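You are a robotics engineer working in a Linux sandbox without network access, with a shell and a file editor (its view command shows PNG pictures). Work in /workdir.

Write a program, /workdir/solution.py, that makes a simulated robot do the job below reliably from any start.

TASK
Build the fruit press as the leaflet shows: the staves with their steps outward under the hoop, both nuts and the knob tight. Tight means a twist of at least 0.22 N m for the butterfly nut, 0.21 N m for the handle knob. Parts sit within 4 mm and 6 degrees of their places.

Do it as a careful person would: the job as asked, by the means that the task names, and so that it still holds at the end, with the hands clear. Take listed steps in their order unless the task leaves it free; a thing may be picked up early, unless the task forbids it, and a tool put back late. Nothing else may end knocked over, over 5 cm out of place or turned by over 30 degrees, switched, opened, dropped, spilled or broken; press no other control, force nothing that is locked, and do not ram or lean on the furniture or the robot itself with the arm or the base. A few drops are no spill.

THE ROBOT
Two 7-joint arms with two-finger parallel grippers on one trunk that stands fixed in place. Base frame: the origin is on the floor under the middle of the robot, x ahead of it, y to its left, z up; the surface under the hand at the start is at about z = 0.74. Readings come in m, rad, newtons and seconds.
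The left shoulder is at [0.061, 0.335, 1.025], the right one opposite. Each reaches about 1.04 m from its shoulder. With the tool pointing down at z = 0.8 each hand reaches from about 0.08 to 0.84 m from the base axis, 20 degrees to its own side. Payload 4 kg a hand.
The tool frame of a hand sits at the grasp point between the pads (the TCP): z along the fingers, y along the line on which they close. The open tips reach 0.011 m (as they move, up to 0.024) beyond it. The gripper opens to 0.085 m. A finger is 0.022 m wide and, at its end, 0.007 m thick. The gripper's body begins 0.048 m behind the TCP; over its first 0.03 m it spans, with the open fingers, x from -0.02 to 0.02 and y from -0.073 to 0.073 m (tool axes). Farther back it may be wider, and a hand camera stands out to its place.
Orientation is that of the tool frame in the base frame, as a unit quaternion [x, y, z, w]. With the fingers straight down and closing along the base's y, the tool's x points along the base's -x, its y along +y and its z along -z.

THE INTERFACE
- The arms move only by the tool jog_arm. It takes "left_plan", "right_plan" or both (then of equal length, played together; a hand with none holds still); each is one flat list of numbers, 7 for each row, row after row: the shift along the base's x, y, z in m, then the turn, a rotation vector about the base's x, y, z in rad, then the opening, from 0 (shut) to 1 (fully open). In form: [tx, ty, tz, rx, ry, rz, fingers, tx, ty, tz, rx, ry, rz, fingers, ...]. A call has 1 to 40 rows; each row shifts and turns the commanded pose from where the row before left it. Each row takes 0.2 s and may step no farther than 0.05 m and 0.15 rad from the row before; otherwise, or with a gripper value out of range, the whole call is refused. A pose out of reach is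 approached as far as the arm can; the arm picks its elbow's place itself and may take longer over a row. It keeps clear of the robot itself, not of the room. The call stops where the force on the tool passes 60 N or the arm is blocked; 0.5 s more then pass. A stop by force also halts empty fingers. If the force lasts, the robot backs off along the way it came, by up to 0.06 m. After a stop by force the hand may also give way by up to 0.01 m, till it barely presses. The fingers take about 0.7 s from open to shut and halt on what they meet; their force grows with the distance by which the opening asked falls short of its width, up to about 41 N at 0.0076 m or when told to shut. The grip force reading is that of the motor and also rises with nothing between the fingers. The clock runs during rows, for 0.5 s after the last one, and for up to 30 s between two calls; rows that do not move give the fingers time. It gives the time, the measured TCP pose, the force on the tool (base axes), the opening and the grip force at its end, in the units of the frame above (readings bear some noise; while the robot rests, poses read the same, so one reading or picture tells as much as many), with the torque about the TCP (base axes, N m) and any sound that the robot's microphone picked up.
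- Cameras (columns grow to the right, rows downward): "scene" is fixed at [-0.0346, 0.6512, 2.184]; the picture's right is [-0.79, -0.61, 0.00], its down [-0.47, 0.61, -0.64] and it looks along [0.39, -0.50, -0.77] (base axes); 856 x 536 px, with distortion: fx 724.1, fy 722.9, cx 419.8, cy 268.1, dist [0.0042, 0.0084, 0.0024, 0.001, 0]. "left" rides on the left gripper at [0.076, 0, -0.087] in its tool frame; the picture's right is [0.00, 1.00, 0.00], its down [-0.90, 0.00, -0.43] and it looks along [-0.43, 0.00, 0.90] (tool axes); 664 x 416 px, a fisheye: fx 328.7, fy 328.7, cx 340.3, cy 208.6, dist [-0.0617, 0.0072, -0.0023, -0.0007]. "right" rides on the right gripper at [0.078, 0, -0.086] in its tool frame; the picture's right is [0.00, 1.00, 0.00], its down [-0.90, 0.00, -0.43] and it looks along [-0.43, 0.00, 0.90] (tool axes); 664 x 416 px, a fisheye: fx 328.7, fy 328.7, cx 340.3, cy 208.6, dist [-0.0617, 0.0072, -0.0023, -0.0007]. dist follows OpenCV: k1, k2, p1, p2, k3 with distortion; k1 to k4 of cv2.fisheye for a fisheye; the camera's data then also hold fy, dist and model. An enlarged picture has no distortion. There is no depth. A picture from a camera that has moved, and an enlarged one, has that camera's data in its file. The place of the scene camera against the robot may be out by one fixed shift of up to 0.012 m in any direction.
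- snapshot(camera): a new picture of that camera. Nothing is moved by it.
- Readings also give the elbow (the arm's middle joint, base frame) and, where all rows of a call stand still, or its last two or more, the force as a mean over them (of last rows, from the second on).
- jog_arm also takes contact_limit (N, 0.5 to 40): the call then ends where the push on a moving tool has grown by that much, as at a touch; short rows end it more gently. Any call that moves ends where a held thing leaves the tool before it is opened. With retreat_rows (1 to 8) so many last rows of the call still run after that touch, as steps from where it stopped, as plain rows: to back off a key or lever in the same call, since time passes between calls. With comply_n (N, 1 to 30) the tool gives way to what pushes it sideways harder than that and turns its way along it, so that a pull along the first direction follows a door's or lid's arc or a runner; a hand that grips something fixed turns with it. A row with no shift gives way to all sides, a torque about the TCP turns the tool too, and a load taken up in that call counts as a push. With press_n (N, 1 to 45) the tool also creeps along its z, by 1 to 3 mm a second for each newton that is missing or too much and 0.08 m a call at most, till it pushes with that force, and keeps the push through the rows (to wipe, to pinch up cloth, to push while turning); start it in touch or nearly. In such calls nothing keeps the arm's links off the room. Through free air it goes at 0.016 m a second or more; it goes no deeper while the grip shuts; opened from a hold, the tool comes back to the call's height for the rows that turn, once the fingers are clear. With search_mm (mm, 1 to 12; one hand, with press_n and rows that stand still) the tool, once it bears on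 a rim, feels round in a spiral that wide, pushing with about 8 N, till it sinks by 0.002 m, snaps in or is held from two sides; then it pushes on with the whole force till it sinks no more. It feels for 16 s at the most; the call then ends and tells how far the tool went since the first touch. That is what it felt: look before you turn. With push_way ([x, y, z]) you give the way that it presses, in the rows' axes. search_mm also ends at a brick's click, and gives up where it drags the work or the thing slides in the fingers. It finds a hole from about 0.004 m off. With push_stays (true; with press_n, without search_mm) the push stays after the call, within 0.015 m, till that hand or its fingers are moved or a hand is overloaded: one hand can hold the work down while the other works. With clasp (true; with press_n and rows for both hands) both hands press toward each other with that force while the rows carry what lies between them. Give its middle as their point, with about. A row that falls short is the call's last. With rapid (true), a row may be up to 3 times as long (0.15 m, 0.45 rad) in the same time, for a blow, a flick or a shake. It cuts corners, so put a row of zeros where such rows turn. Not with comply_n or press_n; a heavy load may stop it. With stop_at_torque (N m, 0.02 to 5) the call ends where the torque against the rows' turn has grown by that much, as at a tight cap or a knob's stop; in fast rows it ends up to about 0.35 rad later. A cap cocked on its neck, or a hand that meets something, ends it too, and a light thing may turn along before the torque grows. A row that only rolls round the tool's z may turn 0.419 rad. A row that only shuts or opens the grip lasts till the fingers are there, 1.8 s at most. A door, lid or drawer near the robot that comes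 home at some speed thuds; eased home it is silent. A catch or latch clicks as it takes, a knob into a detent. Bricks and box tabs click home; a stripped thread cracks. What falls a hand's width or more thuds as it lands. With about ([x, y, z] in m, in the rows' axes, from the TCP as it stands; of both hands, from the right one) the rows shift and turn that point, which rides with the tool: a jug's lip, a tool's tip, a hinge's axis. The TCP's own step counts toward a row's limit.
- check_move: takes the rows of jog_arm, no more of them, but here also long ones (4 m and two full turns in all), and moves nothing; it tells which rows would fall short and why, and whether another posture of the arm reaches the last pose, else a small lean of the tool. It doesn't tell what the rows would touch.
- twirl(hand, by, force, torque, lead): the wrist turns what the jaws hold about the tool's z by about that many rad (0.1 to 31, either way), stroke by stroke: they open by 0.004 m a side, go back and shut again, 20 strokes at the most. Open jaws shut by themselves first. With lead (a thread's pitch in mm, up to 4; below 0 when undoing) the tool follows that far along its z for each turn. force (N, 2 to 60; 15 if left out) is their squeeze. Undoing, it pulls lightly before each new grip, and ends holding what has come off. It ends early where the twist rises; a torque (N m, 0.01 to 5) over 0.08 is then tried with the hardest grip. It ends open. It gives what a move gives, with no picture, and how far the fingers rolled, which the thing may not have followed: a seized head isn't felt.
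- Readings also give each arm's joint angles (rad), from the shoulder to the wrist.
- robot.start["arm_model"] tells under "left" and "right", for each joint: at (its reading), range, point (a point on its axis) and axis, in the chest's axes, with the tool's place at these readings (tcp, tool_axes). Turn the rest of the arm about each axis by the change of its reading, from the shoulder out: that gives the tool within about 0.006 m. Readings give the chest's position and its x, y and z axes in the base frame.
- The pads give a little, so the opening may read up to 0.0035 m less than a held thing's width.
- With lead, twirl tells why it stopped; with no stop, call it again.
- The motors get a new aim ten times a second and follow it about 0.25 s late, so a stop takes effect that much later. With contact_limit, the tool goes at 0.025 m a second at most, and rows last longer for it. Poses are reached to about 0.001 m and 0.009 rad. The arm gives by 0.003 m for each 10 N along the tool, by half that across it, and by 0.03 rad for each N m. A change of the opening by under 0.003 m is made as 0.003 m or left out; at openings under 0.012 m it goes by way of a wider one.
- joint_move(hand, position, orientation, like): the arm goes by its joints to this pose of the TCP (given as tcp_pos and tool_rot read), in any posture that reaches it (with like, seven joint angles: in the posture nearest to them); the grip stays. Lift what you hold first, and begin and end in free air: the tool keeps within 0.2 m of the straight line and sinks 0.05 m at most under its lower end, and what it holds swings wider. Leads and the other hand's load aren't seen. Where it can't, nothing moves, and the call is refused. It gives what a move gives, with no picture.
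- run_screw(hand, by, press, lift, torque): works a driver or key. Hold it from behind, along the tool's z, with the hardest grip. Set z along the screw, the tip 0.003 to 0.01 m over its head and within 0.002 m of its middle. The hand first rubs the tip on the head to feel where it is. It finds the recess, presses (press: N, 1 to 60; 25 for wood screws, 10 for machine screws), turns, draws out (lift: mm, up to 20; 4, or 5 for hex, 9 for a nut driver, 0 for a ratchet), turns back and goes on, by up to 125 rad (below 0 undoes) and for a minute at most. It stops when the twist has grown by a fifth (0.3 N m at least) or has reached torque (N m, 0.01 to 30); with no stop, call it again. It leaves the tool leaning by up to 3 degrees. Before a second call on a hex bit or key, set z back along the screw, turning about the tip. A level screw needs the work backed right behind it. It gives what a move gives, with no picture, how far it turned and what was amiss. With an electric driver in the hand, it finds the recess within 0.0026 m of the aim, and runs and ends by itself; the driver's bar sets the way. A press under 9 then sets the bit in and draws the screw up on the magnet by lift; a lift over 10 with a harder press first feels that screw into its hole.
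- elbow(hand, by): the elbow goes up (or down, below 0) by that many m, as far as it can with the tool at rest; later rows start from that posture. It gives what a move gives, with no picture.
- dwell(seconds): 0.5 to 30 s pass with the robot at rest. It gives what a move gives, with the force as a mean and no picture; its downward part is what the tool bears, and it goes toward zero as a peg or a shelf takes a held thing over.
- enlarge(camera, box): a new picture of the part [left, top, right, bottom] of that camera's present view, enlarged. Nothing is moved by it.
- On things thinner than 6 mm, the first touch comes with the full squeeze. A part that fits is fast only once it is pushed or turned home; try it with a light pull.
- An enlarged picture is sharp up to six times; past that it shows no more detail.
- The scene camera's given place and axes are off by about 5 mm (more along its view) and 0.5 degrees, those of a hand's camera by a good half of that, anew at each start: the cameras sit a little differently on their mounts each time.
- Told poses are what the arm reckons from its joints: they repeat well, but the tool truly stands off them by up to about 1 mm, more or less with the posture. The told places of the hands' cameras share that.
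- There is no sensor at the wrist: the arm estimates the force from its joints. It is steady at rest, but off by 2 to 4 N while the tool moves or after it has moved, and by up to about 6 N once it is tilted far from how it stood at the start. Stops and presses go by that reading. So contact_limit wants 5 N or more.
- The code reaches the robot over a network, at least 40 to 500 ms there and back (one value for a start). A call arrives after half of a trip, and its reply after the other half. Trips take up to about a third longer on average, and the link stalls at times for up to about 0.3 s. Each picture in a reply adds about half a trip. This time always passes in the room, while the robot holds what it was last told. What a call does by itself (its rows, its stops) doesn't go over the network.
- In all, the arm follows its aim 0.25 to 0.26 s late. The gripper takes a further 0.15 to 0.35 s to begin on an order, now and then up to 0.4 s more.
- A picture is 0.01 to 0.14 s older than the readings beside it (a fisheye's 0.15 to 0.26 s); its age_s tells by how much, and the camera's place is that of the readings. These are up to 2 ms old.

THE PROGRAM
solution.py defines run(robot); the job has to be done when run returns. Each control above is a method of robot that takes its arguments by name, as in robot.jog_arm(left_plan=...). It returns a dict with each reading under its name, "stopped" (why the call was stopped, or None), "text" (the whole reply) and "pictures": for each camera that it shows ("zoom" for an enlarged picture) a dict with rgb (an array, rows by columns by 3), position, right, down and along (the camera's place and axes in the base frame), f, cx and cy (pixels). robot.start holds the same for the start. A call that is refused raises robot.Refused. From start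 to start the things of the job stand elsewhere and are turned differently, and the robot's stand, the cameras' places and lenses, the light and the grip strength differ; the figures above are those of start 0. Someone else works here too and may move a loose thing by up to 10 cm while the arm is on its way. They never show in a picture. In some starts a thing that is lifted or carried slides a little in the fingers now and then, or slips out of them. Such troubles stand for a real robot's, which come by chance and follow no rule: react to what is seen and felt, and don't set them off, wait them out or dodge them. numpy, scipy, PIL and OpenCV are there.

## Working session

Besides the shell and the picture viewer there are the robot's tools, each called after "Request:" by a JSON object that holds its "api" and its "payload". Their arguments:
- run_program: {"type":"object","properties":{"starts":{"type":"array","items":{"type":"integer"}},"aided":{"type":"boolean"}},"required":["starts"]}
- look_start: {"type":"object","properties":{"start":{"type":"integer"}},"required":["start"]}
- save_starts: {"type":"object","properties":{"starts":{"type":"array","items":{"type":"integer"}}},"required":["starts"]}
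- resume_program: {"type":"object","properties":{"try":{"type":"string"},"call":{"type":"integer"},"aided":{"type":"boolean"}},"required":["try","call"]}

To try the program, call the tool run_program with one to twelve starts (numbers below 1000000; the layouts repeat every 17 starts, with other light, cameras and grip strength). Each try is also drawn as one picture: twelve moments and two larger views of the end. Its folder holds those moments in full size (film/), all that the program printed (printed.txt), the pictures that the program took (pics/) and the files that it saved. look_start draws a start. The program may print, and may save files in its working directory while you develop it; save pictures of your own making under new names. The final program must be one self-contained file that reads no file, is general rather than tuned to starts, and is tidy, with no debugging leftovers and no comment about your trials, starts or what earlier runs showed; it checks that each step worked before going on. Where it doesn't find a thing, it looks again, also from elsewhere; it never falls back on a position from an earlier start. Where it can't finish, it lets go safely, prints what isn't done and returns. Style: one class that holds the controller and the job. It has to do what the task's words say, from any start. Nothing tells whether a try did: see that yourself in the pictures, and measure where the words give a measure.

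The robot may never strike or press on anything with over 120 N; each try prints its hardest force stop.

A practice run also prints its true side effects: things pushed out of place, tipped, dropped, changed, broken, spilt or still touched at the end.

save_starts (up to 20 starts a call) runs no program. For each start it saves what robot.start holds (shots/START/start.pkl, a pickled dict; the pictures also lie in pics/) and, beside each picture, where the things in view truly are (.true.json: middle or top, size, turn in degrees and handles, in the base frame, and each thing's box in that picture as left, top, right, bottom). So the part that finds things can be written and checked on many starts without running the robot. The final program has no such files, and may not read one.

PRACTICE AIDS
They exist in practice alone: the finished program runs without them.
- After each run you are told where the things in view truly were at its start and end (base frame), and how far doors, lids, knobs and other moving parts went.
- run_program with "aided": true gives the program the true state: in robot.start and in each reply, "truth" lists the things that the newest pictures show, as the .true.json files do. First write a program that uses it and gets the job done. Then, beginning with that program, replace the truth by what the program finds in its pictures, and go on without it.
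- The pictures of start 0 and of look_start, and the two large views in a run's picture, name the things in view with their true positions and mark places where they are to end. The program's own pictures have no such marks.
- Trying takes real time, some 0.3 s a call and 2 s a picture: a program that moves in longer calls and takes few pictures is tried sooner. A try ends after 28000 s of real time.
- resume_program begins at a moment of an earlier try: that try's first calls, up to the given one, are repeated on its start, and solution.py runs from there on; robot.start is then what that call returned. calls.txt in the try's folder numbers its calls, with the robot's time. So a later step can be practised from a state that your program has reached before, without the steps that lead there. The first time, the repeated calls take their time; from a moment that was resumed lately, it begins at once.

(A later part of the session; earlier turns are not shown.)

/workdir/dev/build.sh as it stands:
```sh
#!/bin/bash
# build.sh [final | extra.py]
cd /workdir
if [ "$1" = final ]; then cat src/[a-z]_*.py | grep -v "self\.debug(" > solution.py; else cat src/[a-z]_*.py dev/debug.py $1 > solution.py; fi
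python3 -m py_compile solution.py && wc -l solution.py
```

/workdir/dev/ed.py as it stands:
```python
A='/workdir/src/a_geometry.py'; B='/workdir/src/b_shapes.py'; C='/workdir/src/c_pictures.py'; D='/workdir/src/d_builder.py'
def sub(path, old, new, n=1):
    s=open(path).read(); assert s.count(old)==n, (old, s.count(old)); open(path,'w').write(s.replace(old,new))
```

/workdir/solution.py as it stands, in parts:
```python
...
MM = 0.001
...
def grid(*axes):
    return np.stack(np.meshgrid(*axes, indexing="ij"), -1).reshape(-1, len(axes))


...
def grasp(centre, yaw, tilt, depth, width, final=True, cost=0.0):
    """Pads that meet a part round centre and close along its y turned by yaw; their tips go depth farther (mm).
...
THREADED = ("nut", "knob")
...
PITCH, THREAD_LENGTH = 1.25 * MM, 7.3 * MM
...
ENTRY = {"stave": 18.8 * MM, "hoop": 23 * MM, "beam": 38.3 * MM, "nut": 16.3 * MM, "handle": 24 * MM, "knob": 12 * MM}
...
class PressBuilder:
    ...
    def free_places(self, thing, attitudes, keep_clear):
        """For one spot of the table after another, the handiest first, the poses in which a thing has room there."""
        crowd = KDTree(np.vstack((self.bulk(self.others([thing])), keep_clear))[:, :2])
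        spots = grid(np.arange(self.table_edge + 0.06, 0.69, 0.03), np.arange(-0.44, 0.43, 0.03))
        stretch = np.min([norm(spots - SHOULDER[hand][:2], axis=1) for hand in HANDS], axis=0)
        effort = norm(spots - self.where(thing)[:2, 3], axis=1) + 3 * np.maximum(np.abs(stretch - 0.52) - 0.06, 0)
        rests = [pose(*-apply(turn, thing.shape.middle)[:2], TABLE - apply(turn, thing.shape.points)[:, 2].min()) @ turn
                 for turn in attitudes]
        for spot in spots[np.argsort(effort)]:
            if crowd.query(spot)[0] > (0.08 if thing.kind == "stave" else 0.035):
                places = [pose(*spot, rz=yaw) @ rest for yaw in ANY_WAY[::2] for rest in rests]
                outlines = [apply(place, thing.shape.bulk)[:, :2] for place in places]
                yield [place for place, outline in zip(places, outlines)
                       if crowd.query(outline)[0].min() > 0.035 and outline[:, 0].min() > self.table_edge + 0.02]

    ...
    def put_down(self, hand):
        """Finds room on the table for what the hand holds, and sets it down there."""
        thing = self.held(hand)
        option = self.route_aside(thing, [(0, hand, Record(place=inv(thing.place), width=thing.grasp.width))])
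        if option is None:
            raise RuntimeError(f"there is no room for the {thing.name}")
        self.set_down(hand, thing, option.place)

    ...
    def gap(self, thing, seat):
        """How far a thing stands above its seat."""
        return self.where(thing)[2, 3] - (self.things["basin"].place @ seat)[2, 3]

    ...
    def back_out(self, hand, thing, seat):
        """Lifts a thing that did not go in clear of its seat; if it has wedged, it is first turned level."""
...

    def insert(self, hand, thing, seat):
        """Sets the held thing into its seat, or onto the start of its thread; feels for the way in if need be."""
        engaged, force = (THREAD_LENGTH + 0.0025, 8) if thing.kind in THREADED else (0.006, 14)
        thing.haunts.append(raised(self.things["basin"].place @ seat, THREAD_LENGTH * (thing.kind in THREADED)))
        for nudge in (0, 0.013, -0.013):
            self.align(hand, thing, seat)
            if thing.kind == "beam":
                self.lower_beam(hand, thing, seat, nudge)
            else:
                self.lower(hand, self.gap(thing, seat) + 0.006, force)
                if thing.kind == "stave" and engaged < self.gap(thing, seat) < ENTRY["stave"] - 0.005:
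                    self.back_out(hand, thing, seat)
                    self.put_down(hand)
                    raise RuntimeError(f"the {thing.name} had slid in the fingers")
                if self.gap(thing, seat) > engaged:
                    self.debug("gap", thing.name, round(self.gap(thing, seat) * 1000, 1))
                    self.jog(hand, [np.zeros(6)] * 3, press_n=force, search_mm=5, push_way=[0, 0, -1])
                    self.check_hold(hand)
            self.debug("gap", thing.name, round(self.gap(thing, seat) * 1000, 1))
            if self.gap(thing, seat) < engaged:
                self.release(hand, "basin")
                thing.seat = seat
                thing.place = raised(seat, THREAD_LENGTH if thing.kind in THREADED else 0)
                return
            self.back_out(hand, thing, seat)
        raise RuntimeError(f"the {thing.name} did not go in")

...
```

```bash
cd /workdir; grep -E "SETBACK|FIT|gap|FELT|seat|ANYHOW|'contact_limit': (14|6)|SURVEY" runs/048_start128/log.txt | cut -c1-150; echo; grep -E "SETBACK|FIT|gap|FELT|seat|ANYHOW|'contact_limit': (14|6)" runs/047_start130/log.txt | cut -c1-150
```

```text
#3 t151 jog_a l n10 {'contact_limit': 14} [0.5125, -0.0681, 0.8727] F [0.8, 1.1, 1.1] w 0.0062 q 0.5 0.9 -0.6 1.2 0.5 1.2 -1.2 el 1.29 STOP in row 8 (
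#8 t162 jog_a l n9 {'contact_limit': 6} [0.5798, -0.1673, 0.8466] F [0.3, -0.3, 4.2] w 0.0062 q 0.7 1.3 -0.6 0.4 0.6 1.5 -0.4 el 1.16 
SETBACK the stave 3 had slid in the fingers
SURVEY edge 0.278 {'leaflet': [0.753, 0.008, 0.042], 'basin': [0.504, -0.015, -1.709], 'beam': [0.73, -0.323, 0.547], 'rack 1': [0.686, 0.254, 1.358],
    FIT stave 4 left 0.51
#47 t231 jog_a l n11 {'contact_limit': 14} [0.557, -0.0216, 0.8548] F [-1.4, 2.8, 13.2] w 0.0062 q 0.3 1.0 -0.8 1.1 0.7 1.3 0.7 el 1.26 
    gap stave 4 1.8
    seat stave 4 0.86 [ 0.  -0.1  0.  -2.1 -0.2 -2.6]
    FIT stave 5 left 0.54
#65 t260 jog_a l n10 {'contact_limit': 14} [0.5127, -0.0679, 0.8725] F [0.4, -1.1, 1.4] w 0.0062 q 0.6 0.9 -0.4 1.2 0.3 1.1 -1.1 el 1.3 STOP in row 6 
    gap stave 5 18.3
    gap stave 5 15.5
#76 t287 jog_a l n10 {'contact_limit': 14} [0.5123, -0.0678, 0.8541] F [-0.7, 1.9, 8.0] w 0.0062 q 0.5 0.9 -0.4 1.1 0.3 1.2 -1.0 el 1.28 
    gap stave 5 -0.6
    seat stave 5 0.9 [-0.  -0.   0.  -0.7  2.9  1.7]
    FIT stave 2 left 0.62
#95 t320 jog_a l n11 {'contact_limit': 14} [0.541, -0.0529, 0.8596] F [1.6, 1.5, 1.8] w 0.0062 q 0.5 0.9 -0.3 1.1 0.3 1.2 -1.6 el 1.29 STOP in row 9 (
#100 t331 jog_a l n9 {'contact_limit': 6} [0.34, 0.102, 0.8505] F [0.9, 0.9, 1.8] w 0.0062 q 0.3 0.5 -0.6 2.1 0.4 0.7 -0.5 el 1.4 STOP in row 5 (left 
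    SETBACK the stave 2 had slid in the fingers
SURVEY edge 0.278 {'leaflet': [0.753, 0.008, 0.042], 'basin': [0.505, -0.015, -1.709], 'beam': [0.73, -0.324, 0.546], 'rack 1': [0.686, 0.254, 1.356],
    FIT stave 10 left 0.61
#137 t396 jog_a l n10 {'contact_limit': 14} [0.5415, -0.0531, 0.8625] F [0.0, 1.1, 2.4] w 0.0062 q 0.5 0.9 -0.3 1.1 0.2 1.2 -1.6 el 1.29 STOP in row 8
#142 t408 jog_a l n9 {'contact_limit': 6} [0.3998, -0.2874, 0.8533] F [0.7, 0.4, 1.0] w 0.0062 q 1.0 1.2 -0.4 0.4 0.4 1.5 -0.6 el 1.18 STOP in row 5 (
    SETBACK the stave 10 had slid in the fingers
SURVEY edge 0.278 {'leaflet': [0.753, 0.008, 0.042], 'basin': [0.504, -0.014, -1.707], 'beam': [0.73, -0.324, 0.547], 'rack 1': [0.686, 0.254, 1.365],
    FIT stave 1 left 0.61
#182 t481 jog_a l n11 {'contact_limit': 14} [0.5429, -0.0523, 0.857] F [0.2, 1.3, 1.1] w 0.0062 q 0.6 0.9 -0.1 1.1 0.1 1.2 -1.5 el 1.29 STOP in row 11
    gap stave 1 3.7
    seat stave 1 0.9 [ 0.   0.1  0.   0.4  2.3 -1. ]
    FIT stave 3 right 0.37
#203 t514 jog_a r n10 {'contact_limit': 14} [0.4798, -0.0607, 0.855] F [-1.7, 3.4, 12.7] w 0.0062 q 0.4 0.7 -0.2 1.6 0.2 0.9 -1.2 el 1.36 
    gap stave 3 0.3
    seat stave 3 0.92 [0.  0.  0.  0.3 2.9 2.6]

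#6 t450 jog_a l n9 {'contact_limit': 6} [0.5366, 0.3377, 0.8607] F [0.8, 0.1, 1.4] w 0.0041 q -0.0 0.6 -0.0 1.7 0.0 0.9 0.0 el 1.37 STOP in row 5 (lef
SETBACK the stave 9 is not where it was
    ANYHOW stave 9 [0.535 0.371 0.752] [0.79 0.64 0.52 0.5  0.4 ] [ 0.536  0.319  0.746 -1.573 -0.012 -0.015]
    FIT stave 7 left 0.47
#51 t552 jog_a l n11 {'contact_limit': 14} [0.4999, -0.1202, 0.8583] F [-3.4, 0.8, 10.3] w 0.0065 q 0.8 0.9 -0.1 1.0 0.1 1.2 -1.2 el 1.28 
    gap stave 7 1.0
    seat stave 7 0.8 [ 0.  -0.1  0.1 -1.2  3.6  2.9]
    FIT stave 10 left 0.45
#70 t588 jog_a l n10 {'contact_limit': 14} [0.4924, -0.0196, 0.8553] F [-1.3, 0.2, 10.7] w 0.0065 q 0.6 0.8 -0.2 1.4 0.2 1.0 -0.5 el 1.33 
    gap stave 10 0.9
    seat stave 10 0.83 [-0.   0.1  0.  -1.2 -6.  -3.7]
    FIT stave 6 left 0.57
    SETBACK the stave 6 is not in its rack
    ANYHOW stave 6 [0.588 0.07  0.796] [0.83 0.35 0.33 0.32 0.28] [0.584 0.069 0.746 0.074 0.073 1.583]
    FIT stave 6 left 0.84
#123 t705 jog_a l n11 {'contact_limit': 14} [0.5319, -0.068, 0.8586] F [-1.0, 0.4, 1.4] w 0.0065 q 0.6 0.9 -0.4 1.1 0.3 1.2 0.6 el 1.28 STOP in row 11
    gap stave 6 2.3
    seat stave 6 0.86 [-0.1 -0.1  0.1 -1.3 -9.4 -4.5]
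    SETBACK the stave 9 left the fingers
    ANYHOW stave 9 [0.531 0.227 0.75 ] [0.8  0.79 0.56 0.54 0.51] [0.517 0.273 0.746 1.566 0.231 0.245]
#178 t828 jog_a l n9 {'contact_limit': 6} [0.5475, 0.3201, 0.7673] F [-4.9, -2.3, 4.0] w 0.0281 q 0.5 1.3 0.4 0.9 0.2 1.6 -2.4 el 1.12 STOP in row 7 (
    FIT stave 9 left 0.45
#195 t862 jog_a l n10 {'contact_limit': 14} [0.5242, -0.1005, 0.8578] F [-1.2, 0.7, 9.2] w 0.0065 q 0.7 0.9 -0.1 1.0 0.1 1.2 -1.8 el 1.27 
    gap stave 9 0.5
    FELT stave 9 True
    seat stave 9 0.76 [ 0.  -0.   0.  -1.7  0.2  0.8]
```

```bash
cd /workdir; cat > /tmp/e3.py <<'EOF'
import sys,re; sys.path.insert(0,'/workdir/dev')
from ed import *
sub(D,'''                if thing.kind == "stave" and engaged < self.gap(thing, seat) < ENTRY["stave"] - 0.005:
                    self.back_out(hand, thing, seat)
                    self.put_down(hand)
                    raise RuntimeError(f"the {thing.name} had slid in the fingers")
                if self.gap(thing, seat) > engaged:
''','''                if not self.entered(hand, thing, seat):
''')
sub(D,'''            if self.gap(thing, seat) < engaged:
''','''            if self.entered(hand, thing, seat):
''')
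sub(D,'''        engaged, force = (THREAD_LENGTH + 0.0025, 8) if thing.kind in THREADED else (0.006, 14)
''','''        force = 8 if thing.kind in THREADED else 14
''')
sub(D,'''    def insert(self, hand, thing, seat):
''','''    def entered(self, hand, thing, seat):
        """Whether a held thing has gone in. Pictures hardly show how far a stave has slid, so the hand's height tells."""
        if thing.kind == "stave":
            return (self.tool[hand] - self.things["basin"].place @ seat @ thing.grasp.place)[2, 3] < 11 * MM
        return self.gap(thing, seat) < (THREAD_LENGTH + 2.5 * MM if thing.kind in THREADED else 6 * MM)

    def insert(self, hand, thing, seat):
''')
sub(D,'''        spots = grid(np.arange(self.table_edge + 0.06, 0.69, 0.03), np.arange(-0.44, 0.43, 0.03))
''','''        room = 0.08 if thing.kind == "stave" else 0.035
        spots = grid(np.arange(self.table_edge + room + 0.025, 0.69, 0.03), np.arange(-0.44, 0.43, 0.03))
''')
sub(D,'''[0] > (0.08 if thing.kind == "stave" else 0.035):''','''[0] > room:''')
sub(D,'''"""Whether a held thing has gone in. Pictures hardly show how far a stave has slid, so the hand's height tells."""''','''"""Whether a held thing has gone in; for a stave, whose slide pictures hardly show, by the hand's height."""''')
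EOF
python3 /tmp/e3.py; dev/build.sh final; awk 'length>120' solution.py; python3 -m pyflakes solution.py 2>/dev/null; cd dev; timeout 500 python3 sim.py 2>&1 | tail -20; cd ..; dev/build.sh
```

```text
1742 solution.py
Traceback (most recent call last):
  File "/workdir/dev/sim.py", line 46, in <module>
    b=world(s); t0=time.time(); b.run()
                                ~~~~~^^
  File "<string>", line 986, in run
  File "<string>", line 962, in persist
  File "<string>", line 917, in advance
TypeError: bad operand type for abs(): 'NoneType'
1813 solution.py
```

```bash
cd /workdir; cat dev/sim.py
```

```text
from off import *
exec(open('/workdir/src/d_builder.py').read())
class Fake:
    class Refused(Exception): pass
    start=pickle.load(open('/workdir/shots/0/start.pkl','rb'))
class Dry(PressBuilder):
    out=''
    def debug(s,*a): pass
    def take(s,hand,thing,grip): s.tool[hand]=s.where(thing)@grip.place; thing.parent,thing.place,thing.grasp=hand,inv(grip.place),grip
    def go(s,hand,*g,**k): s.tool[hand]=g[-1]
    def move(s,hand,*g,**k): s.tool[hand]=g[-1]
    def set_width(s,*a): pass
    def observe(s,*a): pass
    def refit(s,*a): pass
    def picture(s,*a): pass
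    def tighten(s,*a): pass
    def check_in_seat(s,*a): pass
    def survey(s): pass
    def prepare(s): s.surveys=1; return True
    def jog(s,*a,**k): pass
    def withdraw(s): return True
    def park(s,*a): pass
    def slide_clear(s,t): s.out+=f" SLIDE {t.name}"; raise RuntimeError("slide")
    def set_down(s,hand,t,place): s.out+=f' [{t.name} {hand[0]} ->{np.round(place[:2,3],2)}]'; t.parent,t.place=None,place
    def draw_basin(s,goal):
        p=s.things['basin'].place; PressBuilder.draw_basin(s,goal); s.out+=f' <drag {np.round((goal-p)[:2,3],2)} L{norm(goal[:2,3]-SHOULDER["left"][:2]):.3f} R{norm(goal[:2,3]-SHOULDER["right"][:2]):.3f}>'
    def insert(s,hand,t,seat):
        s.out+=f' {t.kind[0]}{hand[0].upper()}{round(np.arccos(-t.grasp.place[2,2])/DEG) or ""}'; t.parent,t.place,t.seat='basin',seat,seat
def world(s,cls=Dry):
    b=cls(Fake()); T=truth(s); st=[]; k=0
    for t in T:
        y=t['yaw']*DEG; P=pose(*t['centre'][:2],TABLE,rz=y); n=t['name'].split()[-1]
        if n=='basin': b.things[n].place=P@pose(y=.0155)
        elif n=='stave': st.append(P)
        elif n=='nut': k+=1; b.things[f'nut {k}'].place=P
        else: b.things[n].place=P
    for r in (1,2):
        mids=[P for P in st if sum(norm(Q[:3,3]-P[:3,3])<.075 and abs((inv(P)@Q)[1,3])<.006 for Q in st)==5]
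        b.things[f'rack {r}'].place=mids[r-1]
    b.things['knob'].place=pose(.5,-.52,TABLE); b.things['leaflet'].place=pose(.86,0,TABLE)
    b.tabletop=None; b.table_edge=min(b.bulk(b.things.values())[:,0].min()-.02, EDGE.get(s,1))
    return b
EDGE={}
if __name__=='__main__':
  for s in map(int,sys.argv[1:]) if sys.argv[1:] else range(17):
    b=world(s); t0=time.time(); b.run()
    print(s,f'edge {b.table_edge:.2f}',b.out,round(time.time()-t0,1),flush=True)
```

```bash
cd /workdir/dev; sed -i 's/def check_in_seat(s,\*a): pass/def check_in_seat(s,*a): return 0/' sim.py; timeout 560 python3 sim.py 2>&1 | grep -v "^The press" | cut -c1-200; cd ..; dev/build.sh
```

```text
0 edge 0.39  [hoop r ->[0.48 0.1 ]] <drag [-0.18  0.08] L0.609 R0.510> sR25 sR25 sR18 sR12 sL sL sL sL sL [stave 10 l ->[0.64 0.31]] sL hR bR6 nR nR hR kR 6.1
1 edge 0.40  [handle r ->[ 0.52 -0.26]] <drag [-0.16  0.05] L0.612 R0.529> sL25 sL18 sL12 sL6 sL sL sL sL sL sL hL bR6 nR nR hR kR 7.0
2 edge 0.39  <drag [-0.06  0.06] L0.612 R0.567> sL12 sL sL sL sL sL sL sL sL sL hR bR6 nR nR hR kR 6.2
3 edge 0.34  [nut 2 r ->[0.4  0.01]] <drag [-0.13  0.03] L0.612 R0.486> sL6 sL sL sL sL sL sL sL sR sL hR bR6 nL nR hR kR 7.5
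4 edge 0.36  <drag [-0.12  0.  ] L0.510 R0.584> sL6 sL sL sL sL sL sL sL sL sL hR bR6 nR nL hR25 kR 6.2
5 edge 0.34  sL sL sL sL sL sL sL sL sL sL hR bR6 nR nL hR kR 4.9
6 edge 0.42  <drag [-0.09  0.  ] L0.615 R0.585> sL sL sL sL sL sL sL sL sL sL hL bR6 nR nR hR kR 6.2
7 edge 0.41  <drag [-0.04 -0.01] L0.610 R0.581> sL sL sL sL sL sL sL sL sL sL hR bR6 nL nR hR kR 6.2
8 edge 0.34  <drag [-0.05  0.04] L0.610 R0.482> sL sL sL sL sL sL sL sL sR sR hR bR6 nR nR hR kR 7.3
9 edge 0.33  sL sL sL sL sL sL sL sL sL sL hR bR6 nR nL hR kR 5.1
10 edge 0.37  <drag [-0.07  0.03] L0.615 R0.614> sL sL sL sL sL sL sL sL sL sL hL bR12 nR nR hR kR 5.7
11 edge 0.33  <drag [-0.14  0.04] L0.573 R0.491> sL sL sL sL sL sL sL sL sL sL hR bR6 nL nR hL kR 7.7
12 edge 0.34  <drag [-0.1  -0.04] L0.576 R0.573> sL sL sL sL sL sL sL sL sL sL hR bR6 nL nL hR kR 6.2
13 edge 0.43  [handle r ->[ 0.52 -0.2 ]] [nut 1 r ->[0.49 0.1 ]] <drag [-0.11 -0.05] L0.607 R0.569> sL sL sL sL sL sL sL sL sL sL hL bR6 nR nR hR kR 6.9
14 edge 0.33  sL sL sL sL sL sL sL sR sR sL hL bR6 nR nR hR kR 6.0
15 edge 0.38  <drag [-0.07 -0.01] L0.604 R0.572> sL sL sL sL sL sL sL sL sL sL hL bR6 nR nR hR kR 6.0
16 edge 0.33  sL sL sL sL sL sL sL sL sL sL hR bR25 nR nR hR kR 5.5
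1813 solution.py
```

Request:
{"api": "run_program", "payload": {"starts": [132,133,136,137,138,139,140,141,142,143,144,145]}}

```text
start 132: the program ran to its end; ended at 1595 s after 535 calls; force stops 0; side effects: none; picture: runs/049_start132/film.png
truly, at the start (base frame, m): press basin middle [0.656, 0.001, 0.829], turned 8.0 degrees; stave middle [0.69, 0.355, 0.796], turned 73.0 degrees; stave middle [0.68, 0.321, 0.796], turned 73.0 degrees; stave middle [0.669, 0.286, 0.796], turned 73.0 degrees; stave middle [0.659, 0.252, 0.796], turned 73.0 degrees; stave middle [0.649, 0.217, 0.796], turned 73.0 degrees; stave middle [0.753, 0.318, 0.796], turned 88.0 degrees; stave middle [0.752, 0.282, 0.796], turned 88.0 degrees; stave middle [0.75, 0.246, 0.796], turned 88.0 degrees; stave middle [0.748, 0.21, 0.796], turned 88.0 degrees; stave middle [0.747, 0.174, 0.796], turned 88.0 degrees; hoop middle [0.524, 0.303, 0.748], turned -160.0 degrees; press beam middle [0.779, -0.317, 0.796], turned 104.0 degrees; press handle middle [0.477, -0.103, 0.746], turned -113.0 degrees; butterfly nut middle [0.485, 0.034, 0.75], turned 124.0 degrees; butterfly nut middle [0.664, -0.193, 0.75], turned 22.0 degrees
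truly, at the end (base frame, m): press basin middle [0.557, -0.046, 0.829], turned 2.0 degrees; stave middle [0.526, -0.077, 0.8], turned 147.0 degrees; stave middle [0.504, -0.05, 0.8], turned 110.0 degrees; stave middle [0.559, -0.086, 0.8], turned -178.0 degrees; stave middle [0.591, -0.074, 0.8], turned -142.0 degrees; stave middle [0.61, -0.046, 0.8], turned -105.0 degrees; stave middle [0.522, 0.013, 0.8], turned 39.0 degrees; stave middle [0.503, -0.016, 0.8], turned 75.0 degrees; stave middle [0.608, -0.012, 0.8], turned -70.0 degrees; stave middle [0.554, 0.025, 0.8], turned 2.0 degrees; stave middle [0.587, 0.015, 0.8], turned -34.0 degrees; hoop middle [0.556, -0.031, 0.837], turned -178.0 degrees; press beam middle [0.556, -0.031, 0.896], turned 3.0 degrees; press handle middle [0.556, -0.031, 0.935], turned -177.0 degrees; butterfly nut middle [0.654, -0.027, 0.912], turned 91.0 degrees; butterfly nut middle [0.458, -0.035, 0.912], turned 94.0 degrees
The press is built.

start 133: the program ran to its end; ended at 1677 s after 613 calls; force stops 0; side effects: none; picture: runs/049_start133/film.png
truly, at the start (base frame, m): press basin middle [0.446, -0.074, 0.829], turned 128.0 degrees; stave middle [0.516, 0.259, 0.796], turned 68.0 degrees; stave middle [0.502, 0.225, 0.796], turned 68.0 degrees; stave middle [0.488, 0.192, 0.796], turned 68.0 degrees; stave middle [0.475, 0.159, 0.796], turned 68.0 degrees; stave middle [0.461, 0.125, 0.796], turned 68.0 degrees; stave middle [0.595, 0.284, 0.796], turned 90.0 degrees; stave middle [0.595, 0.248, 0.796], turned 90.0 degrees; stave middle [0.595, 0.212, 0.796], turned 90.0 degrees; stave middle [0.595, 0.176, 0.796], turned 90.0 degrees; stave middle [0.594, 0.14, 0.796], turned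 90.0 degrees; hoop middle [0.714, 0.006, 0.748], turned -169.0 degrees; press beam middle [0.717, -0.305, 0.796], turned 98.0 degrees; press handle middle [0.541, -0.369, 0.746], turned -65.0 degrees; butterfly nut middle [0.394, -0.311, 0.75], turned 158.0 degrees; butterfly nut middle [0.635, -0.149, 0.75], turned -12.0 degrees
truly, at the end (base frame, m): press basin middle [0.446, -0.074, 0.829], turned 128.0 degrees; stave middle [0.391, -0.117, 0.8], turned 128.0 degrees; stave middle [0.379, -0.085, 0.8], turned 92.0 degrees; stave middle [0.415, -0.031, 0.8], turned 20.0 degrees; stave middle [0.49, -0.082, 0.8], turned -88.0 degrees; stave middle [0.449, -0.03, 0.8], turned -16.0 degrees; stave middle [0.521, 0.341, 0.745], turned -180.0 degrees; stave middle [0.48, -0.114, 0.8], turned -124.0 degrees; stave middle [0.453, -0.135, 0.8], turned -160.0 degrees; stave middle [0.388, -0.052, 0.8], turned 56.0 degrees; stave middle [0.478, -0.049, 0.8], turned -52.0 degrees; hoop middle [0.434, -0.084, 0.837], turned -52.0 degrees; press beam middle [0.435, -0.084, 0.896], turned 127.0 degrees; press handle middle [0.434, -0.084, 0.935], turned -53.0 degrees; butterfly nut middle [0.494, -0.161, 0.912], turned 82.0 degrees; butterfly nut middle [0.374, -0.006, 0.912], turned -67.0 degrees
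Setback: the stave 5 is not where it was.
Setback: no stave was found.
The press is built.

start 136: the program ran to its end; ended at 1795 s after 795 calls; force stops 0; side effects: none; picture: runs/049_start136/film.png
truly, at the start (base frame, m): press basin middle [0.688, -0.178, 0.829], turned 15.0 degrees; stave middle [0.64, 0.198, 0.796], turned 92.0 degrees; stave middle [0.641, 0.162, 0.796], turned 92.0 degrees; stave middle [0.643, 0.126, 0.796], turned 92.0 degrees; stave middle [0.644, 0.09, 0.796], turned 92.0 degrees; stave middle [0.645, 0.054, 0.796], turned 92.0 degrees; stave middle [0.759, 0.131, 0.796], turned 68.0 degrees; stave middle [0.746, 0.097, 0.796], turned 68.0 degrees; stave middle [0.732, 0.064, 0.796], turned 68.0 degrees; stave middle [0.719, 0.031, 0.796], turned 68.0 degrees; stave middle [0.705, -0.003, 0.796], turned 68.0 degrees; hoop middle [0.491, 0.076, 0.748], turned 110.0 degrees; press beam middle [0.738, -0.487, 0.796], turned 110.0 degrees; press handle middle [0.547, -0.416, 0.746], turned 138.0 degrees; butterfly nut middle [0.503, -0.245, 0.75], turned -18.0 degrees; butterfly nut middle [0.604, -0.573, 0.75], turned -132.0 degrees
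truly, at the end (base frame, m): press basin middle [0.52, -0.102, 0.829], turned 19.0 degrees; stave middle [0.459, -0.088, 0.8], turned 90.0 degrees; stave middle [0.471, -0.121, 0.8], turned 127.0 degrees; stave middle [0.498, -0.14, 0.8], turned 163.0 degrees; stave middle [0.532, -0.14, 0.8], turned -161.0 degrees; stave middle [0.57, -0.086, 0.8], turned -89.0 degrees; stave middle [0.56, -0.119, 0.8], turned -125.0 degrees; stave middle [0.531, -0.034, 0.8], turned -16.0 degrees; stave middle [0.559, -0.054, 0.8], turned -53.0 degrees; stave middle [0.497, -0.035, 0.8], turned 19.0 degrees; stave middle [0.47, -0.056, 0.8], turned 55.0 degrees; hoop middle [0.516, -0.088, 0.837], turned 19.0 degrees; press beam middle [0.516, -0.087, 0.896], turned 19.0 degrees; press handle middle [0.516, -0.087, 0.935], turned -161.0 degrees; butterfly nut middle [0.422, -0.119, 0.912], turned -84.0 degrees; butterfly nut middle [0.608, -0.056, 0.912], turned -87.0 degrees
Setback: the beam did not go in.
Setback: the beam did not go in.
Setback: the beam did not go in.
Setback: the beam is not where it was.
The press is built.

start 137: the program ran to its end; ended at 1329 s after 489 calls; force stops 0; side effects: none; picture: runs/049_start137/film.png
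truly, at the start (base frame, m): press basin middle [0.677, -0.136, 0.829], turned -8.0 degrees; stave middle [0.614, 0.176, 0.796], turned 94.0 degrees; stave middle [0.617, 0.14, 0.796], turned 94.0 degrees; stave middle [0.619, 0.105, 0.796], turned 94.0 degrees; stave middle [0.621, 0.069, 0.796], turned 94.0 degrees; stave middle [0.624, 0.033, 0.796], turned 94.0 degrees; stave middle [0.713, 0.171, 0.796], turned 113.0 degrees; stave middle [0.727, 0.138, 0.796], turned 113.0 degrees; stave middle [0.741, 0.104, 0.796], turned 113.0 degrees; stave middle [0.755, 0.071, 0.796], turned 113.0 degrees; stave middle [0.769, 0.038, 0.796], turned 113.0 degrees; hoop middle [0.484, 0.174, 0.748], turned -150.0 degrees; press beam middle [0.718, -0.392, 0.796], turned 89.0 degrees; press handle middle [0.502, -0.171, 0.746], turned 82.0 degrees; butterfly nut middle [0.425, -0.342, 0.75], turned 77.0 degrees; butterfly nut middle [0.534, -0.443, 0.75], turned -80.0 degrees
truly, at the end (base frame, m): press basin middle [0.532, -0.085, 0.829], turned -1.0 degrees; stave middle [0.499, -0.114, 0.8], turned 143.0 degrees; stave middle [0.479, -0.086, 0.8], turned 107.0 degrees; stave middle [0.531, -0.125, 0.8], turned 179.0 degrees; stave middle [0.564, -0.115, 0.8], turned -145.0 degrees; stave middle [0.584, -0.088, 0.8], turned -110.0 degrees; stave middle [0.585, -0.054, 0.8], turned -73.0 degrees; stave middle [0.534, -0.014, 0.8], turned -1.0 degrees; stave middle [0.501, -0.024, 0.8], turned 35.0 degrees; stave middle [0.48, -0.051, 0.8], turned 70.0 degrees; hoop middle [0.533, -0.07, 0.837], turned 179.0 degrees; press beam middle [0.533, -0.069, 0.896], turned 179.0 degrees; press handle middle [0.532, -0.069, 0.935], turned -2.0 degrees; butterfly nut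 middle [0.434, -0.067, 0.912], turned 90.0 degrees; butterfly nut middle [0.63, -0.072, 0.912], turned -91.0 degrees; handle knob middle [0.533, -0.069, 0.951], turned 129.0 degrees
The press is built.

start 138: the program ran to its end; ended at 1326 s after 480 calls; force stops 0; side effects: none; picture: runs/049_start138/film.png
truly, at the start (base frame, m): press basin middle [0.61, -0.085, 0.829], turned 161.0 degrees; stave middle [0.642, 0.247, 0.796], turned 83.0 degrees; stave middle [0.638, 0.211, 0.796], turned 83.0 degrees; stave middle [0.634, 0.175, 0.796], turned 83.0 degrees; stave middle [0.629, 0.14, 0.796], turned 83.0 degrees; stave middle [0.625, 0.104, 0.796], turned 83.0 degrees; stave middle [0.726, 0.242, 0.796], turned 93.0 degrees; stave middle [0.728, 0.206, 0.796], turned 93.0 degrees; stave middle [0.73, 0.17, 0.796], turned 93.0 degrees; stave middle [0.732, 0.134, 0.796], turned 93.0 degrees; stave middle [0.734, 0.098, 0.796], turned 93.0 degrees; hoop middle [0.496, 0.15, 0.748], turned -93.0 degrees; press beam middle [0.717, -0.399, 0.796], turned -101.0 degrees; press handle middle [0.55, -0.433, 0.746], turned 140.0 degrees; butterfly nut middle [0.435, -0.468, 0.75], turned -147.0 degrees; butterfly nut middle [0.43, -0.113, 0.75], turned 34.0 degrees
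truly, at the end (base frame, m): press basin middle [0.559, -0.031, 0.829], turned 165.0 degrees; stave middle [0.508, -0.017, 0.8], turned 58.0 degrees; stave middle [0.535, 0.005, 0.8], turned 22.0 degrees; stave middle [0.61, -0.043, 0.8], turned -86.0 degrees; stave middle [0.569, 0.008, 0.8], turned -14.0 degrees; stave middle [0.598, -0.011, 0.8], turned -51.0 degrees; stave middle [0.602, -0.076, 0.8], turned -123.0 degrees; stave middle [0.575, -0.098, 0.8], turned -159.0 degrees; stave middle [0.5, -0.05, 0.8], turned 93.0 degrees; stave middle [0.541, -0.1, 0.8], turned 165.0 degrees; stave middle [0.512, -0.082, 0.8], turned 129.0 degrees; hoop middle [0.556, -0.047, 0.837], turned 166.0 degrees; press beam middle [0.555, -0.046, 0.896], turned 165.0 degrees; press handle middle [0.555, -0.046, 0.935], turned 166.0 degrees; butterfly nut middle [0.65, -0.071, 0.912], turned -88.0 degrees; butterfly nut middle [0.46, -0.022, 0.912], turned 15.0 degrees
The press is built.

start 139: the program ran to its end; ended at 1453 s after 495 calls; force stops 0; side effects: none; picture: runs/049_start139/film.png
truly, at the start (base frame, m): press basin middle [0.633, -0.13, 0.829], turned 101.0 degrees; stave middle [0.581, 0.186, 0.796], turned 88.0 degrees; stave middle [0.58, 0.15, 0.796], turned 88.0 degrees; stave middle [0.579, 0.114, 0.796], turned 88.0 degrees; stave middle [0.577, 0.078, 0.796], turned 88.0 degrees; stave middle [0.576, 0.042, 0.796], turned 88.0 degrees; stave middle [0.648, 0.209, 0.796], turned 122.0 degrees; stave middle [0.667, 0.179, 0.796], turned 122.0 degrees; stave middle [0.686, 0.149, 0.796], turned 122.0 degrees; stave middle [0.705, 0.118, 0.796], turned 122.0 degrees; stave middle [0.725, 0.088, 0.796], turned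 122.0 degrees; hoop middle [0.444, 0.144, 0.748], turned -90.0 degrees; press beam middle [0.603, -0.445, 0.796], turned 102.0 degrees; press handle middle [0.438, -0.482, 0.746], turned 22.0 degrees; butterfly nut middle [0.434, -0.402, 0.75], turned -76.0 degrees; butterfly nut middle [0.373, -0.085, 0.75], turned -63.0 degrees
truly, at the end (base frame, m): press basin middle [0.511, -0.097, 0.829], turned 102.0 degrees; stave middle [0.49, -0.156, 0.8], turned 174.0 degrees; stave middle [0.445, -0.079, 0.8], turned 67.0 degrees; stave middle [0.468, -0.053, 0.8], turned 30.0 degrees; stave middle [0.55, -0.089, 0.8], turned -78.0 degrees; stave middle [0.501, -0.046, 0.8], turned -6.0 degrees; stave middle [0.524, -0.148, 0.8], turned -150.0 degrees; stave middle [0.547, -0.123, 0.8], turned -114.0 degrees; stave middle [0.532, -0.059, 0.8], turned -42.0 degrees; stave middle [0.442, -0.113, 0.8], turned 103.0 degrees; stave middle [0.459, -0.142, 0.8], turned 139.0 degrees; hoop middle [0.496, -0.1, 0.837], turned -78.0 degrees; press beam middle [0.496, -0.1, 0.896], turned -78.0 degrees; press handle middle [0.496, -0.1, 0.935], turned 103.0 degrees; butterfly nut middle [0.475, -0.005, 0.912], turned -78.0 degrees; butterfly nut middle [0.517, -0.196, 0.912], turned -107.0 degrees
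The press is built.

start 140: the program ran to its end; ended at 2282 s after 1195 calls; force stops 0; side effects: none; picture: runs/049_start140/film.png
truly, at the start (base frame, m): press basin middle [0.611, 0.045, 0.829], turned -1.0 degrees; stave middle [0.561, 0.411, 0.796], turned 90.0 degrees; stave middle [0.562, 0.375, 0.796], turned 90.0 degrees; stave middle [0.562, 0.339, 0.796], turned 90.0 degrees; stave middle [0.562, 0.303, 0.796], turned 90.0 degrees; stave middle [0.562, 0.267, 0.796], turned 90.0 degrees; stave middle [0.655, 0.353, 0.796], turned 128.0 degrees; stave middle [0.678, 0.325, 0.796], turned 128.0 degrees; stave middle [0.7, 0.297, 0.796], turned 128.0 degrees; stave middle [0.722, 0.269, 0.796], turned 128.0 degrees; stave middle [0.745, 0.24, 0.796], turned 128.0 degrees; hoop middle [0.443, 0.286, 0.748], turned -20.0 degrees; press beam middle [0.621, -0.237, 0.796], turned -80.0 degrees; press handle middle [0.827, -0.183, 0.746], turned 125.0 degrees; butterfly nut middle [0.478, -0.401, 0.75], turned 39.0 degrees; butterfly nut middle [0.477, -0.099, 0.75], turned -151.0 degrees
truly, at the end (base frame, m): press basin middle [0.55, 0.0, 0.829], turned -6.0 degrees; stave middle [0.515, -0.026, 0.8], turned 138.0 degrees; stave middle [0.546, -0.04, 0.8], turned 174.0 degrees; stave middle [0.605, 0.027, 0.8], turned -77.0 degrees; stave middle [0.603, -0.007, 0.8], turned -113.0 degrees; stave middle [0.497, 0.003, 0.8], turned 102.0 degrees; stave middle [0.523, 0.063, 0.8], turned 30.0 degrees; stave middle [0.602, -0.44, 0.745], turned -90.0 degrees; stave middle [0.588, 0.057, 0.8], turned -42.0 degrees; stave middle [0.61, -0.44, 0.802], turned -87.0 degrees; stave middle [0.501, 0.038, 0.8], turned 67.0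 degrees; hoop middle [0.443, 0.286, 0.748], turned -20.0 degrees; press beam middle [0.621, -0.237, 0.796], turned -80.0 degrees; press handle middle [0.827, -0.183, 0.746], turned 125.0 degrees; butterfly nut middle [0.478, -0.401, 0.75], turned 39.0 degrees; butterfly nut middle [0.477, -0.099, 0.75], turned -151.0 degrees
Setback: the stave 2 left the fingers.
Setback: the left hand fell short.
Setback: the stave 4 is not where it was.
Setback: the stave 6 left the fingers.
Setback: the right hand was stopped: stopped in row 1 (right hand): the force on the tool changed by as much as was asked; the commanded pose now lies on the row's line, as far along as the tool got.
Setback: the right hand was stopped: stopped in row 1 (right hand): the force on the tool changed by as much as was asked; the commanded pose now lies on the row's line, as far along as the tool got.
Setback: the right hand was stopped: stopped in row 1 (right hand): the force on the tool changed by as much as was asked; the commanded pose now lies on the row's line, as far along as the tool got.
Setback: the right hand was stopped: stopped in row 1 (right hand): the force on the tool changed by as much as was asked; the commanded pose now lies on the row's line, as far along as the tool got.
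Setback: the right hand was stopped: stopped in row 3 (right hand): the arm was blocked (hand on something outside); the commanded pose is now the measured one.
Setback: the right hand was stopped: stopped in row 3 (right hand): the arm was blocked (hand on something outside); the commanded pose is now the measured one.
Setback: the stave 2 is not where it was.
Setback: no stave was found.
Setback: no stave was found.
Setback: the stave 2 is not where it was.
Setback: the fingers missed the stave 2.
Setback: the fingers missed the stave 2.
Setback: the fingers missed the stave 2.
Setback: the fingers missed the stave 2.
Setback: the fingers missed the stave 2.
Setback: the fingers missed the stave 2.
Not done: the five staves on the spout's side, the hoop, the beam, the butterfly nuts, the handle, the knob.

start 141: the program ran to its end; ended at 1366 s after 507 calls; force stops 0; side effects: none; picture: runs/049_start141/film.png
truly, at the start (base frame, m): press basin middle [0.514, 0.08, 0.829], turned 177.0 degrees; stave middle [0.576, 0.418, 0.796], turned 93.0 degrees; stave middle [0.577, 0.382, 0.796], turned 93.0 degrees; stave middle [0.579, 0.346, 0.796], turned 93.0 degrees; stave middle [0.581, 0.31, 0.796], turned 93.0 degrees; stave middle [0.582, 0.274, 0.796], turned 93.0 degrees; stave middle [0.693, 0.357, 0.796], turned 83.0 degrees; stave middle [0.689, 0.321, 0.796], turned 83.0 degrees; stave middle [0.685, 0.285, 0.796], turned 83.0 degrees; stave middle [0.68, 0.25, 0.796], turned 83.0 degrees; stave middle [0.676, 0.214, 0.796], turned 83.0 degrees; hoop middle [0.424, 0.345, 0.748], turned -43.0 degrees; press beam middle [0.695, -0.204, 0.796], turned -80.0 degrees; press handle middle [0.515, -0.225, 0.746], turned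 93.0 degrees; butterfly nut middle [0.41, -0.323, 0.75], turned 52.0 degrees; butterfly nut middle [0.458, -0.134, 0.75], turned 122.0 degrees
truly, at the end (base frame, m): press basin middle [0.514, 0.08, 0.829], turned 177.0 degrees; stave middle [0.51, 0.009, 0.8], turned 177.0 degrees; stave middle [0.543, 0.018, 0.8], turned -148.0 degrees; stave middle [0.566, 0.078, 0.8], turned -75.0 degrees; stave middle [0.548, 0.107, 0.8], turned -39.0 degrees; stave middle [0.564, 0.044, 0.8], turned -112.0 degrees; stave middle [0.478, 0.022, 0.8], turned 141.0 degrees; stave middle [0.459, 0.05, 0.8], turned 105.0 degrees; stave middle [0.461, 0.084, 0.8], turned 69.0 degrees; stave middle [0.483, 0.111, 0.8], turned 33.0 degrees; stave middle [0.516, 0.119, 0.8], turned -3.0 degrees; hoop middle [0.513, 0.065, 0.837], turned -3.0 degrees; press beam middle [0.513, 0.065, 0.896], turned 177.0 degrees; press handle middle [0.513, 0.065, 0.935], turned -5.0 degrees; butterfly nut middle [0.415, 0.07, 0.912], turned 102.0 degrees; butterfly nut middle [0.611, 0.059, 0.912], turned 28.0 degrees
Setback: the hoop is not where it was.
The press is built.

start 142: the program ran to its end; ended at 1558 s after 507 calls; force stops 0; side effects: none; picture: runs/049_start142/film.png
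truly, at the start (base frame, m): press basin middle [0.652, -0.012, 0.829], turned 166.0 degrees; stave middle [0.638, 0.301, 0.796], turned 86.0 degrees; stave middle [0.636, 0.265, 0.796], turned 86.0 degrees; stave middle [0.633, 0.229, 0.796], turned 86.0 degrees; stave middle [0.63, 0.193, 0.796], turned 86.0 degrees; stave middle [0.628, 0.157, 0.796], turned 86.0 degrees; stave middle [0.765, 0.306, 0.796], turned 82.0 degrees; stave middle [0.76, 0.27, 0.796], turned 82.0 degrees; stave middle [0.755, 0.234, 0.796], turned 82.0 degrees; stave middle [0.75, 0.199, 0.796], turned 82.0 degrees; stave middle [0.745, 0.163, 0.796], turned 82.0 degrees; hoop middle [0.518, 0.277, 0.748], turned -171.0 degrees; press beam middle [0.663, -0.281, 0.796], turned 81.0 degrees; press handle middle [0.465, -0.266, 0.746], turned 77.0 degrees; butterfly nut middle [0.522, -0.195, 0.75], turned -82.0 degrees; butterfly nut middle [0.542, -0.436, 0.75], turned 115.0 degrees
truly, at the end (base frame, m): press basin middle [0.574, -0.016, 0.829], turned 160.0 degrees; stave middle [0.525, 0.004, 0.8], turned 52.0 degrees; stave middle [0.624, -0.032, 0.8], turned -92.0 degrees; stave middle [0.553, 0.023, 0.8], turned 16.0 degrees; stave middle [0.614, 0.001, 0.8], turned -56.0 degrees; stave middle [0.587, 0.022, 0.8], turned -20.0 degrees; stave middle [0.549, -0.082, 0.8], turned 160.0 degrees; stave middle [0.583, -0.084, 0.8], turned -164.0 degrees; stave middle [0.612, -0.064, 0.8], turned -128.0 degrees; stave middle [0.513, -0.028, 0.8], turned 88.0 degrees; stave middle [0.522, -0.061, 0.8], turned 124.0 degrees; hoop middle [0.569, -0.031, 0.837], turned 160.0 degrees; press beam middle [0.568, -0.03, 0.896], turned -21.0 degrees; press handle middle [0.568, -0.031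, 0.935], turned -20.0 degrees; butterfly nut middle [0.66, -0.064, 0.912], turned -94.0 degrees; butterfly nut middle [0.476, 0.003, 0.912], turned 99.0 degrees
Setback: the beam left the fingers.
The press is built.

start 143: the program ran to its end; ended at 1626 s after 588 calls; force stops 0; side effects: none; picture: runs/049_start143/film.png
truly, at the start (base frame, m): press basin middle [0.577, -0.015, 0.829], turned -93.0 degrees; stave middle [0.62, 0.311, 0.796], turned 95.0 degrees; stave middle [0.622, 0.275, 0.796], turned 95.0 degrees; stave middle [0.625, 0.24, 0.796], turned 95.0 degrees; stave middle [0.628, 0.204, 0.796], turned 95.0 degrees; stave middle [0.631, 0.168, 0.796], turned 95.0 degrees; stave middle [0.72, 0.292, 0.796], turned 81.0 degrees; stave middle [0.714, 0.257, 0.796], turned 81.0 degrees; stave middle [0.708, 0.221, 0.796], turned 81.0 degrees; stave middle [0.703, 0.186, 0.796], turned 81.0 degrees; stave middle [0.697, 0.15, 0.796], turned 81.0 degrees; hoop middle [0.507, 0.219, 0.748], turned 171.0 degrees; press beam middle [0.751, -0.341, 0.796], turned -77.0 degrees; press handle middle [0.573, -0.223, 0.746], turned -110.0 degrees; butterfly nut middle [0.437, -0.164, 0.75], turned -68.0 degrees; butterfly nut middle [0.564, -0.324, 0.75], turned 166.0 degrees
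truly, at the end (base frame, m): press basin middle [0.546, -0.021, 0.829], turned -93.0 degrees; stave middle [0.617, -0.025, 0.8], turned -93.0 degrees; stave middle [0.608, 0.008, 0.8], turned -57.0 degrees; stave middle [0.547, 0.032, 0.8], turned 15.0 degrees; stave middle [0.581, 0.03, 0.8], turned -21.0 degrees; stave middle [0.518, 0.013, 0.8], turned 51.0 degrees; stave middle [0.604, -0.057, 0.8], turned -129.0 degrees; stave middle [0.575, -0.076, 0.8], turned -165.0 degrees; stave middle [0.514, -0.052, 0.8], turned 123.0 degrees; stave middle [0.541, -0.074, 0.8], turned 159.0 degrees; stave middle [0.506, -0.019, 0.8], turned 87.0 degrees; hoop middle [0.561, -0.022, 0.837], turned 86.0 degrees; press beam middle [0.562, -0.022, 0.896], turned -93.0 degrees; press handle middle [0.561, -0.022, 0.935], turned 87.0 degrees; butterfly nut middle [0.566, 0.076, 0.912], turned -149.0 degrees; butterfly nut middle [0.556, -0.12, 0.912], turned 83.0 degrees
Setback: the stave 1 left the fingers.
The press is built.

start 144: the program ran to its end; ended at 1462 s after 481 calls; force stops 0; side effects: none; picture: runs/049_start144/film.png
truly, at the start (base frame, m): press basin middle [0.534, -0.129, 0.829], turned -180.0 degrees; stave middle [0.555, 0.18, 0.796], turned 87.0 degrees; stave middle [0.553, 0.144, 0.796], turned 87.0 degrees; stave middle [0.551, 0.108, 0.796], turned 87.0 degrees; stave middle [0.549, 0.072, 0.796], turned 87.0 degrees; stave middle [0.547, 0.036, 0.796], turned 87.0 degrees; stave middle [0.685, 0.168, 0.796], turned 72.0 degrees; stave middle [0.674, 0.134, 0.796], turned 72.0 degrees; stave middle [0.663, 0.1, 0.796], turned 72.0 degrees; stave middle [0.652, 0.065, 0.796], turned 72.0 degrees; stave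 middle [0.641, 0.031, 0.796], turned 72.0 degrees; hoop middle [0.433, 0.127, 0.748], turned -14.0 degrees; press beam middle [0.626, -0.428, 0.796], turned 71.0 degrees; press handle middle [0.423, -0.305, 0.746], turned -28.0 degrees; butterfly nut middle [0.385, -0.421, 0.75], turned 175.0 degrees; butterfly nut middle [0.483, -0.405, 0.75], turned 86.0 degrees
truly, at the end (base frame, m): press basin middle [0.494, -0.095, 0.829], turned -176.0 degrees; stave middle [0.546, -0.09, 0.8], turned -68.0 degrees; stave middle [0.524, -0.063, 0.8], turned -32.0 degrees; stave middle [0.491, -0.055, 0.8], turned 4.0 degrees; stave middle [0.459, -0.068, 0.8], turned 40.0 degrees; stave middle [0.548, -0.124, 0.8], turned -104.0 degrees; stave middle [0.465, -0.157, 0.8], turned 148.0 degrees; stave middle [0.443, -0.131, 0.8], turned 112.0 degrees; stave middle [0.498, -0.166, 0.8], turned -176.0 degrees; stave middle [0.53, -0.153, 0.8], turned -140.0 degrees; stave middle [0.441, -0.097, 0.8], turned 76.0 degrees; hoop middle [0.495, -0.11, 0.837], turned 4.0 degrees; press beam middle [0.495, -0.11, 0.896], turned 4.0 degrees; press handle middle [0.496, -0.11, 0.935], turned 3.0 degrees; butterfly nut middle [0.397, -0.117, 0.912], turned -86.0 degrees; butterfly nut middle [0.592, -0.104, 0.912], turned 80.0 degrees
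The press is built.

start 145: the program ran to its end; ended at 1586 s after 560 calls; force stops 0; side effects: none; picture: runs/049_start145/film.png
truly, at the start (base frame, m): press basin middle [0.489, -0.012, 0.829], turned -98.0 degrees; stave middle [0.529, 0.337, 0.796], turned 91.0 degrees; stave middle [0.529, 0.301, 0.796], turned 91.0 degrees; stave middle [0.53, 0.265, 0.796], turned 91.0 degrees; stave middle [0.531, 0.229, 0.796], turned 91.0 degrees; stave middle [0.532, 0.193, 0.796], turned 91.0 degrees; stave middle [0.701, 0.324, 0.796], turned 78.0 degrees; stave middle [0.694, 0.289, 0.796], turned 78.0 degrees; stave middle [0.686, 0.254, 0.796], turned 78.0 degrees; stave middle [0.679, 0.219, 0.796], turned 78.0 degrees; stave middle [0.671, 0.184, 0.796], turned 78.0 degrees; hoop middle [0.413, 0.252, 0.748], turned 169.0 degrees; press beam middle [0.728, -0.322, 0.796], turned -149.0 degrees; press handle middle [0.665, -0.022, 0.746], turned -119.0 degrees; butterfly nut middle [0.481, -0.255, 0.75], turned -37.0 degrees; butterfly nut middle [0.447, -0.197, 0.75], turned -146.0 degrees
truly, at the end (base frame, m): press basin middle [0.489, -0.012, 0.829], turned -98.0 degrees; stave middle [0.465, 0.025, 0.8], turned 46.0 degrees; stave middle [0.559, -0.022, 0.8], turned -98.0 degrees; stave middle [0.553, 0.011, 0.8], turned -62.0 degrees; stave middle [0.543, -0.053, 0.8], turned -134.0 degrees; stave middle [0.529, 0.035, 0.8], turned -26.0 degrees; stave middle [0.479, -0.064, 0.8], turned 154.0 degrees; stave middle [0.455, -0.04, 0.8], turned 118.0 degrees; stave middle [0.513, -0.069, 0.8], turned -170.0 degrees; stave middle [0.449, -0.006, 0.8], turned 81.0 degrees; stave middle [0.495, 0.04, 0.8], turned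 10.0 degrees; hoop middle [0.505, -0.014, 0.837], turned 82.0 degrees; press beam middle [0.503, -0.014, 0.896], turned 82.0 degrees; press handle middle [0.503, -0.014, 0.935], turned -99.0 degrees; butterfly nut middle [0.518, 0.083, 0.912], turned -81.0 degrees; butterfly nut middle [0.49, -0.111, 0.912], turned -170.0 degrees
Setback: the beam left the fingers.
Setback: the knob is not where it was.
The press is built.
```

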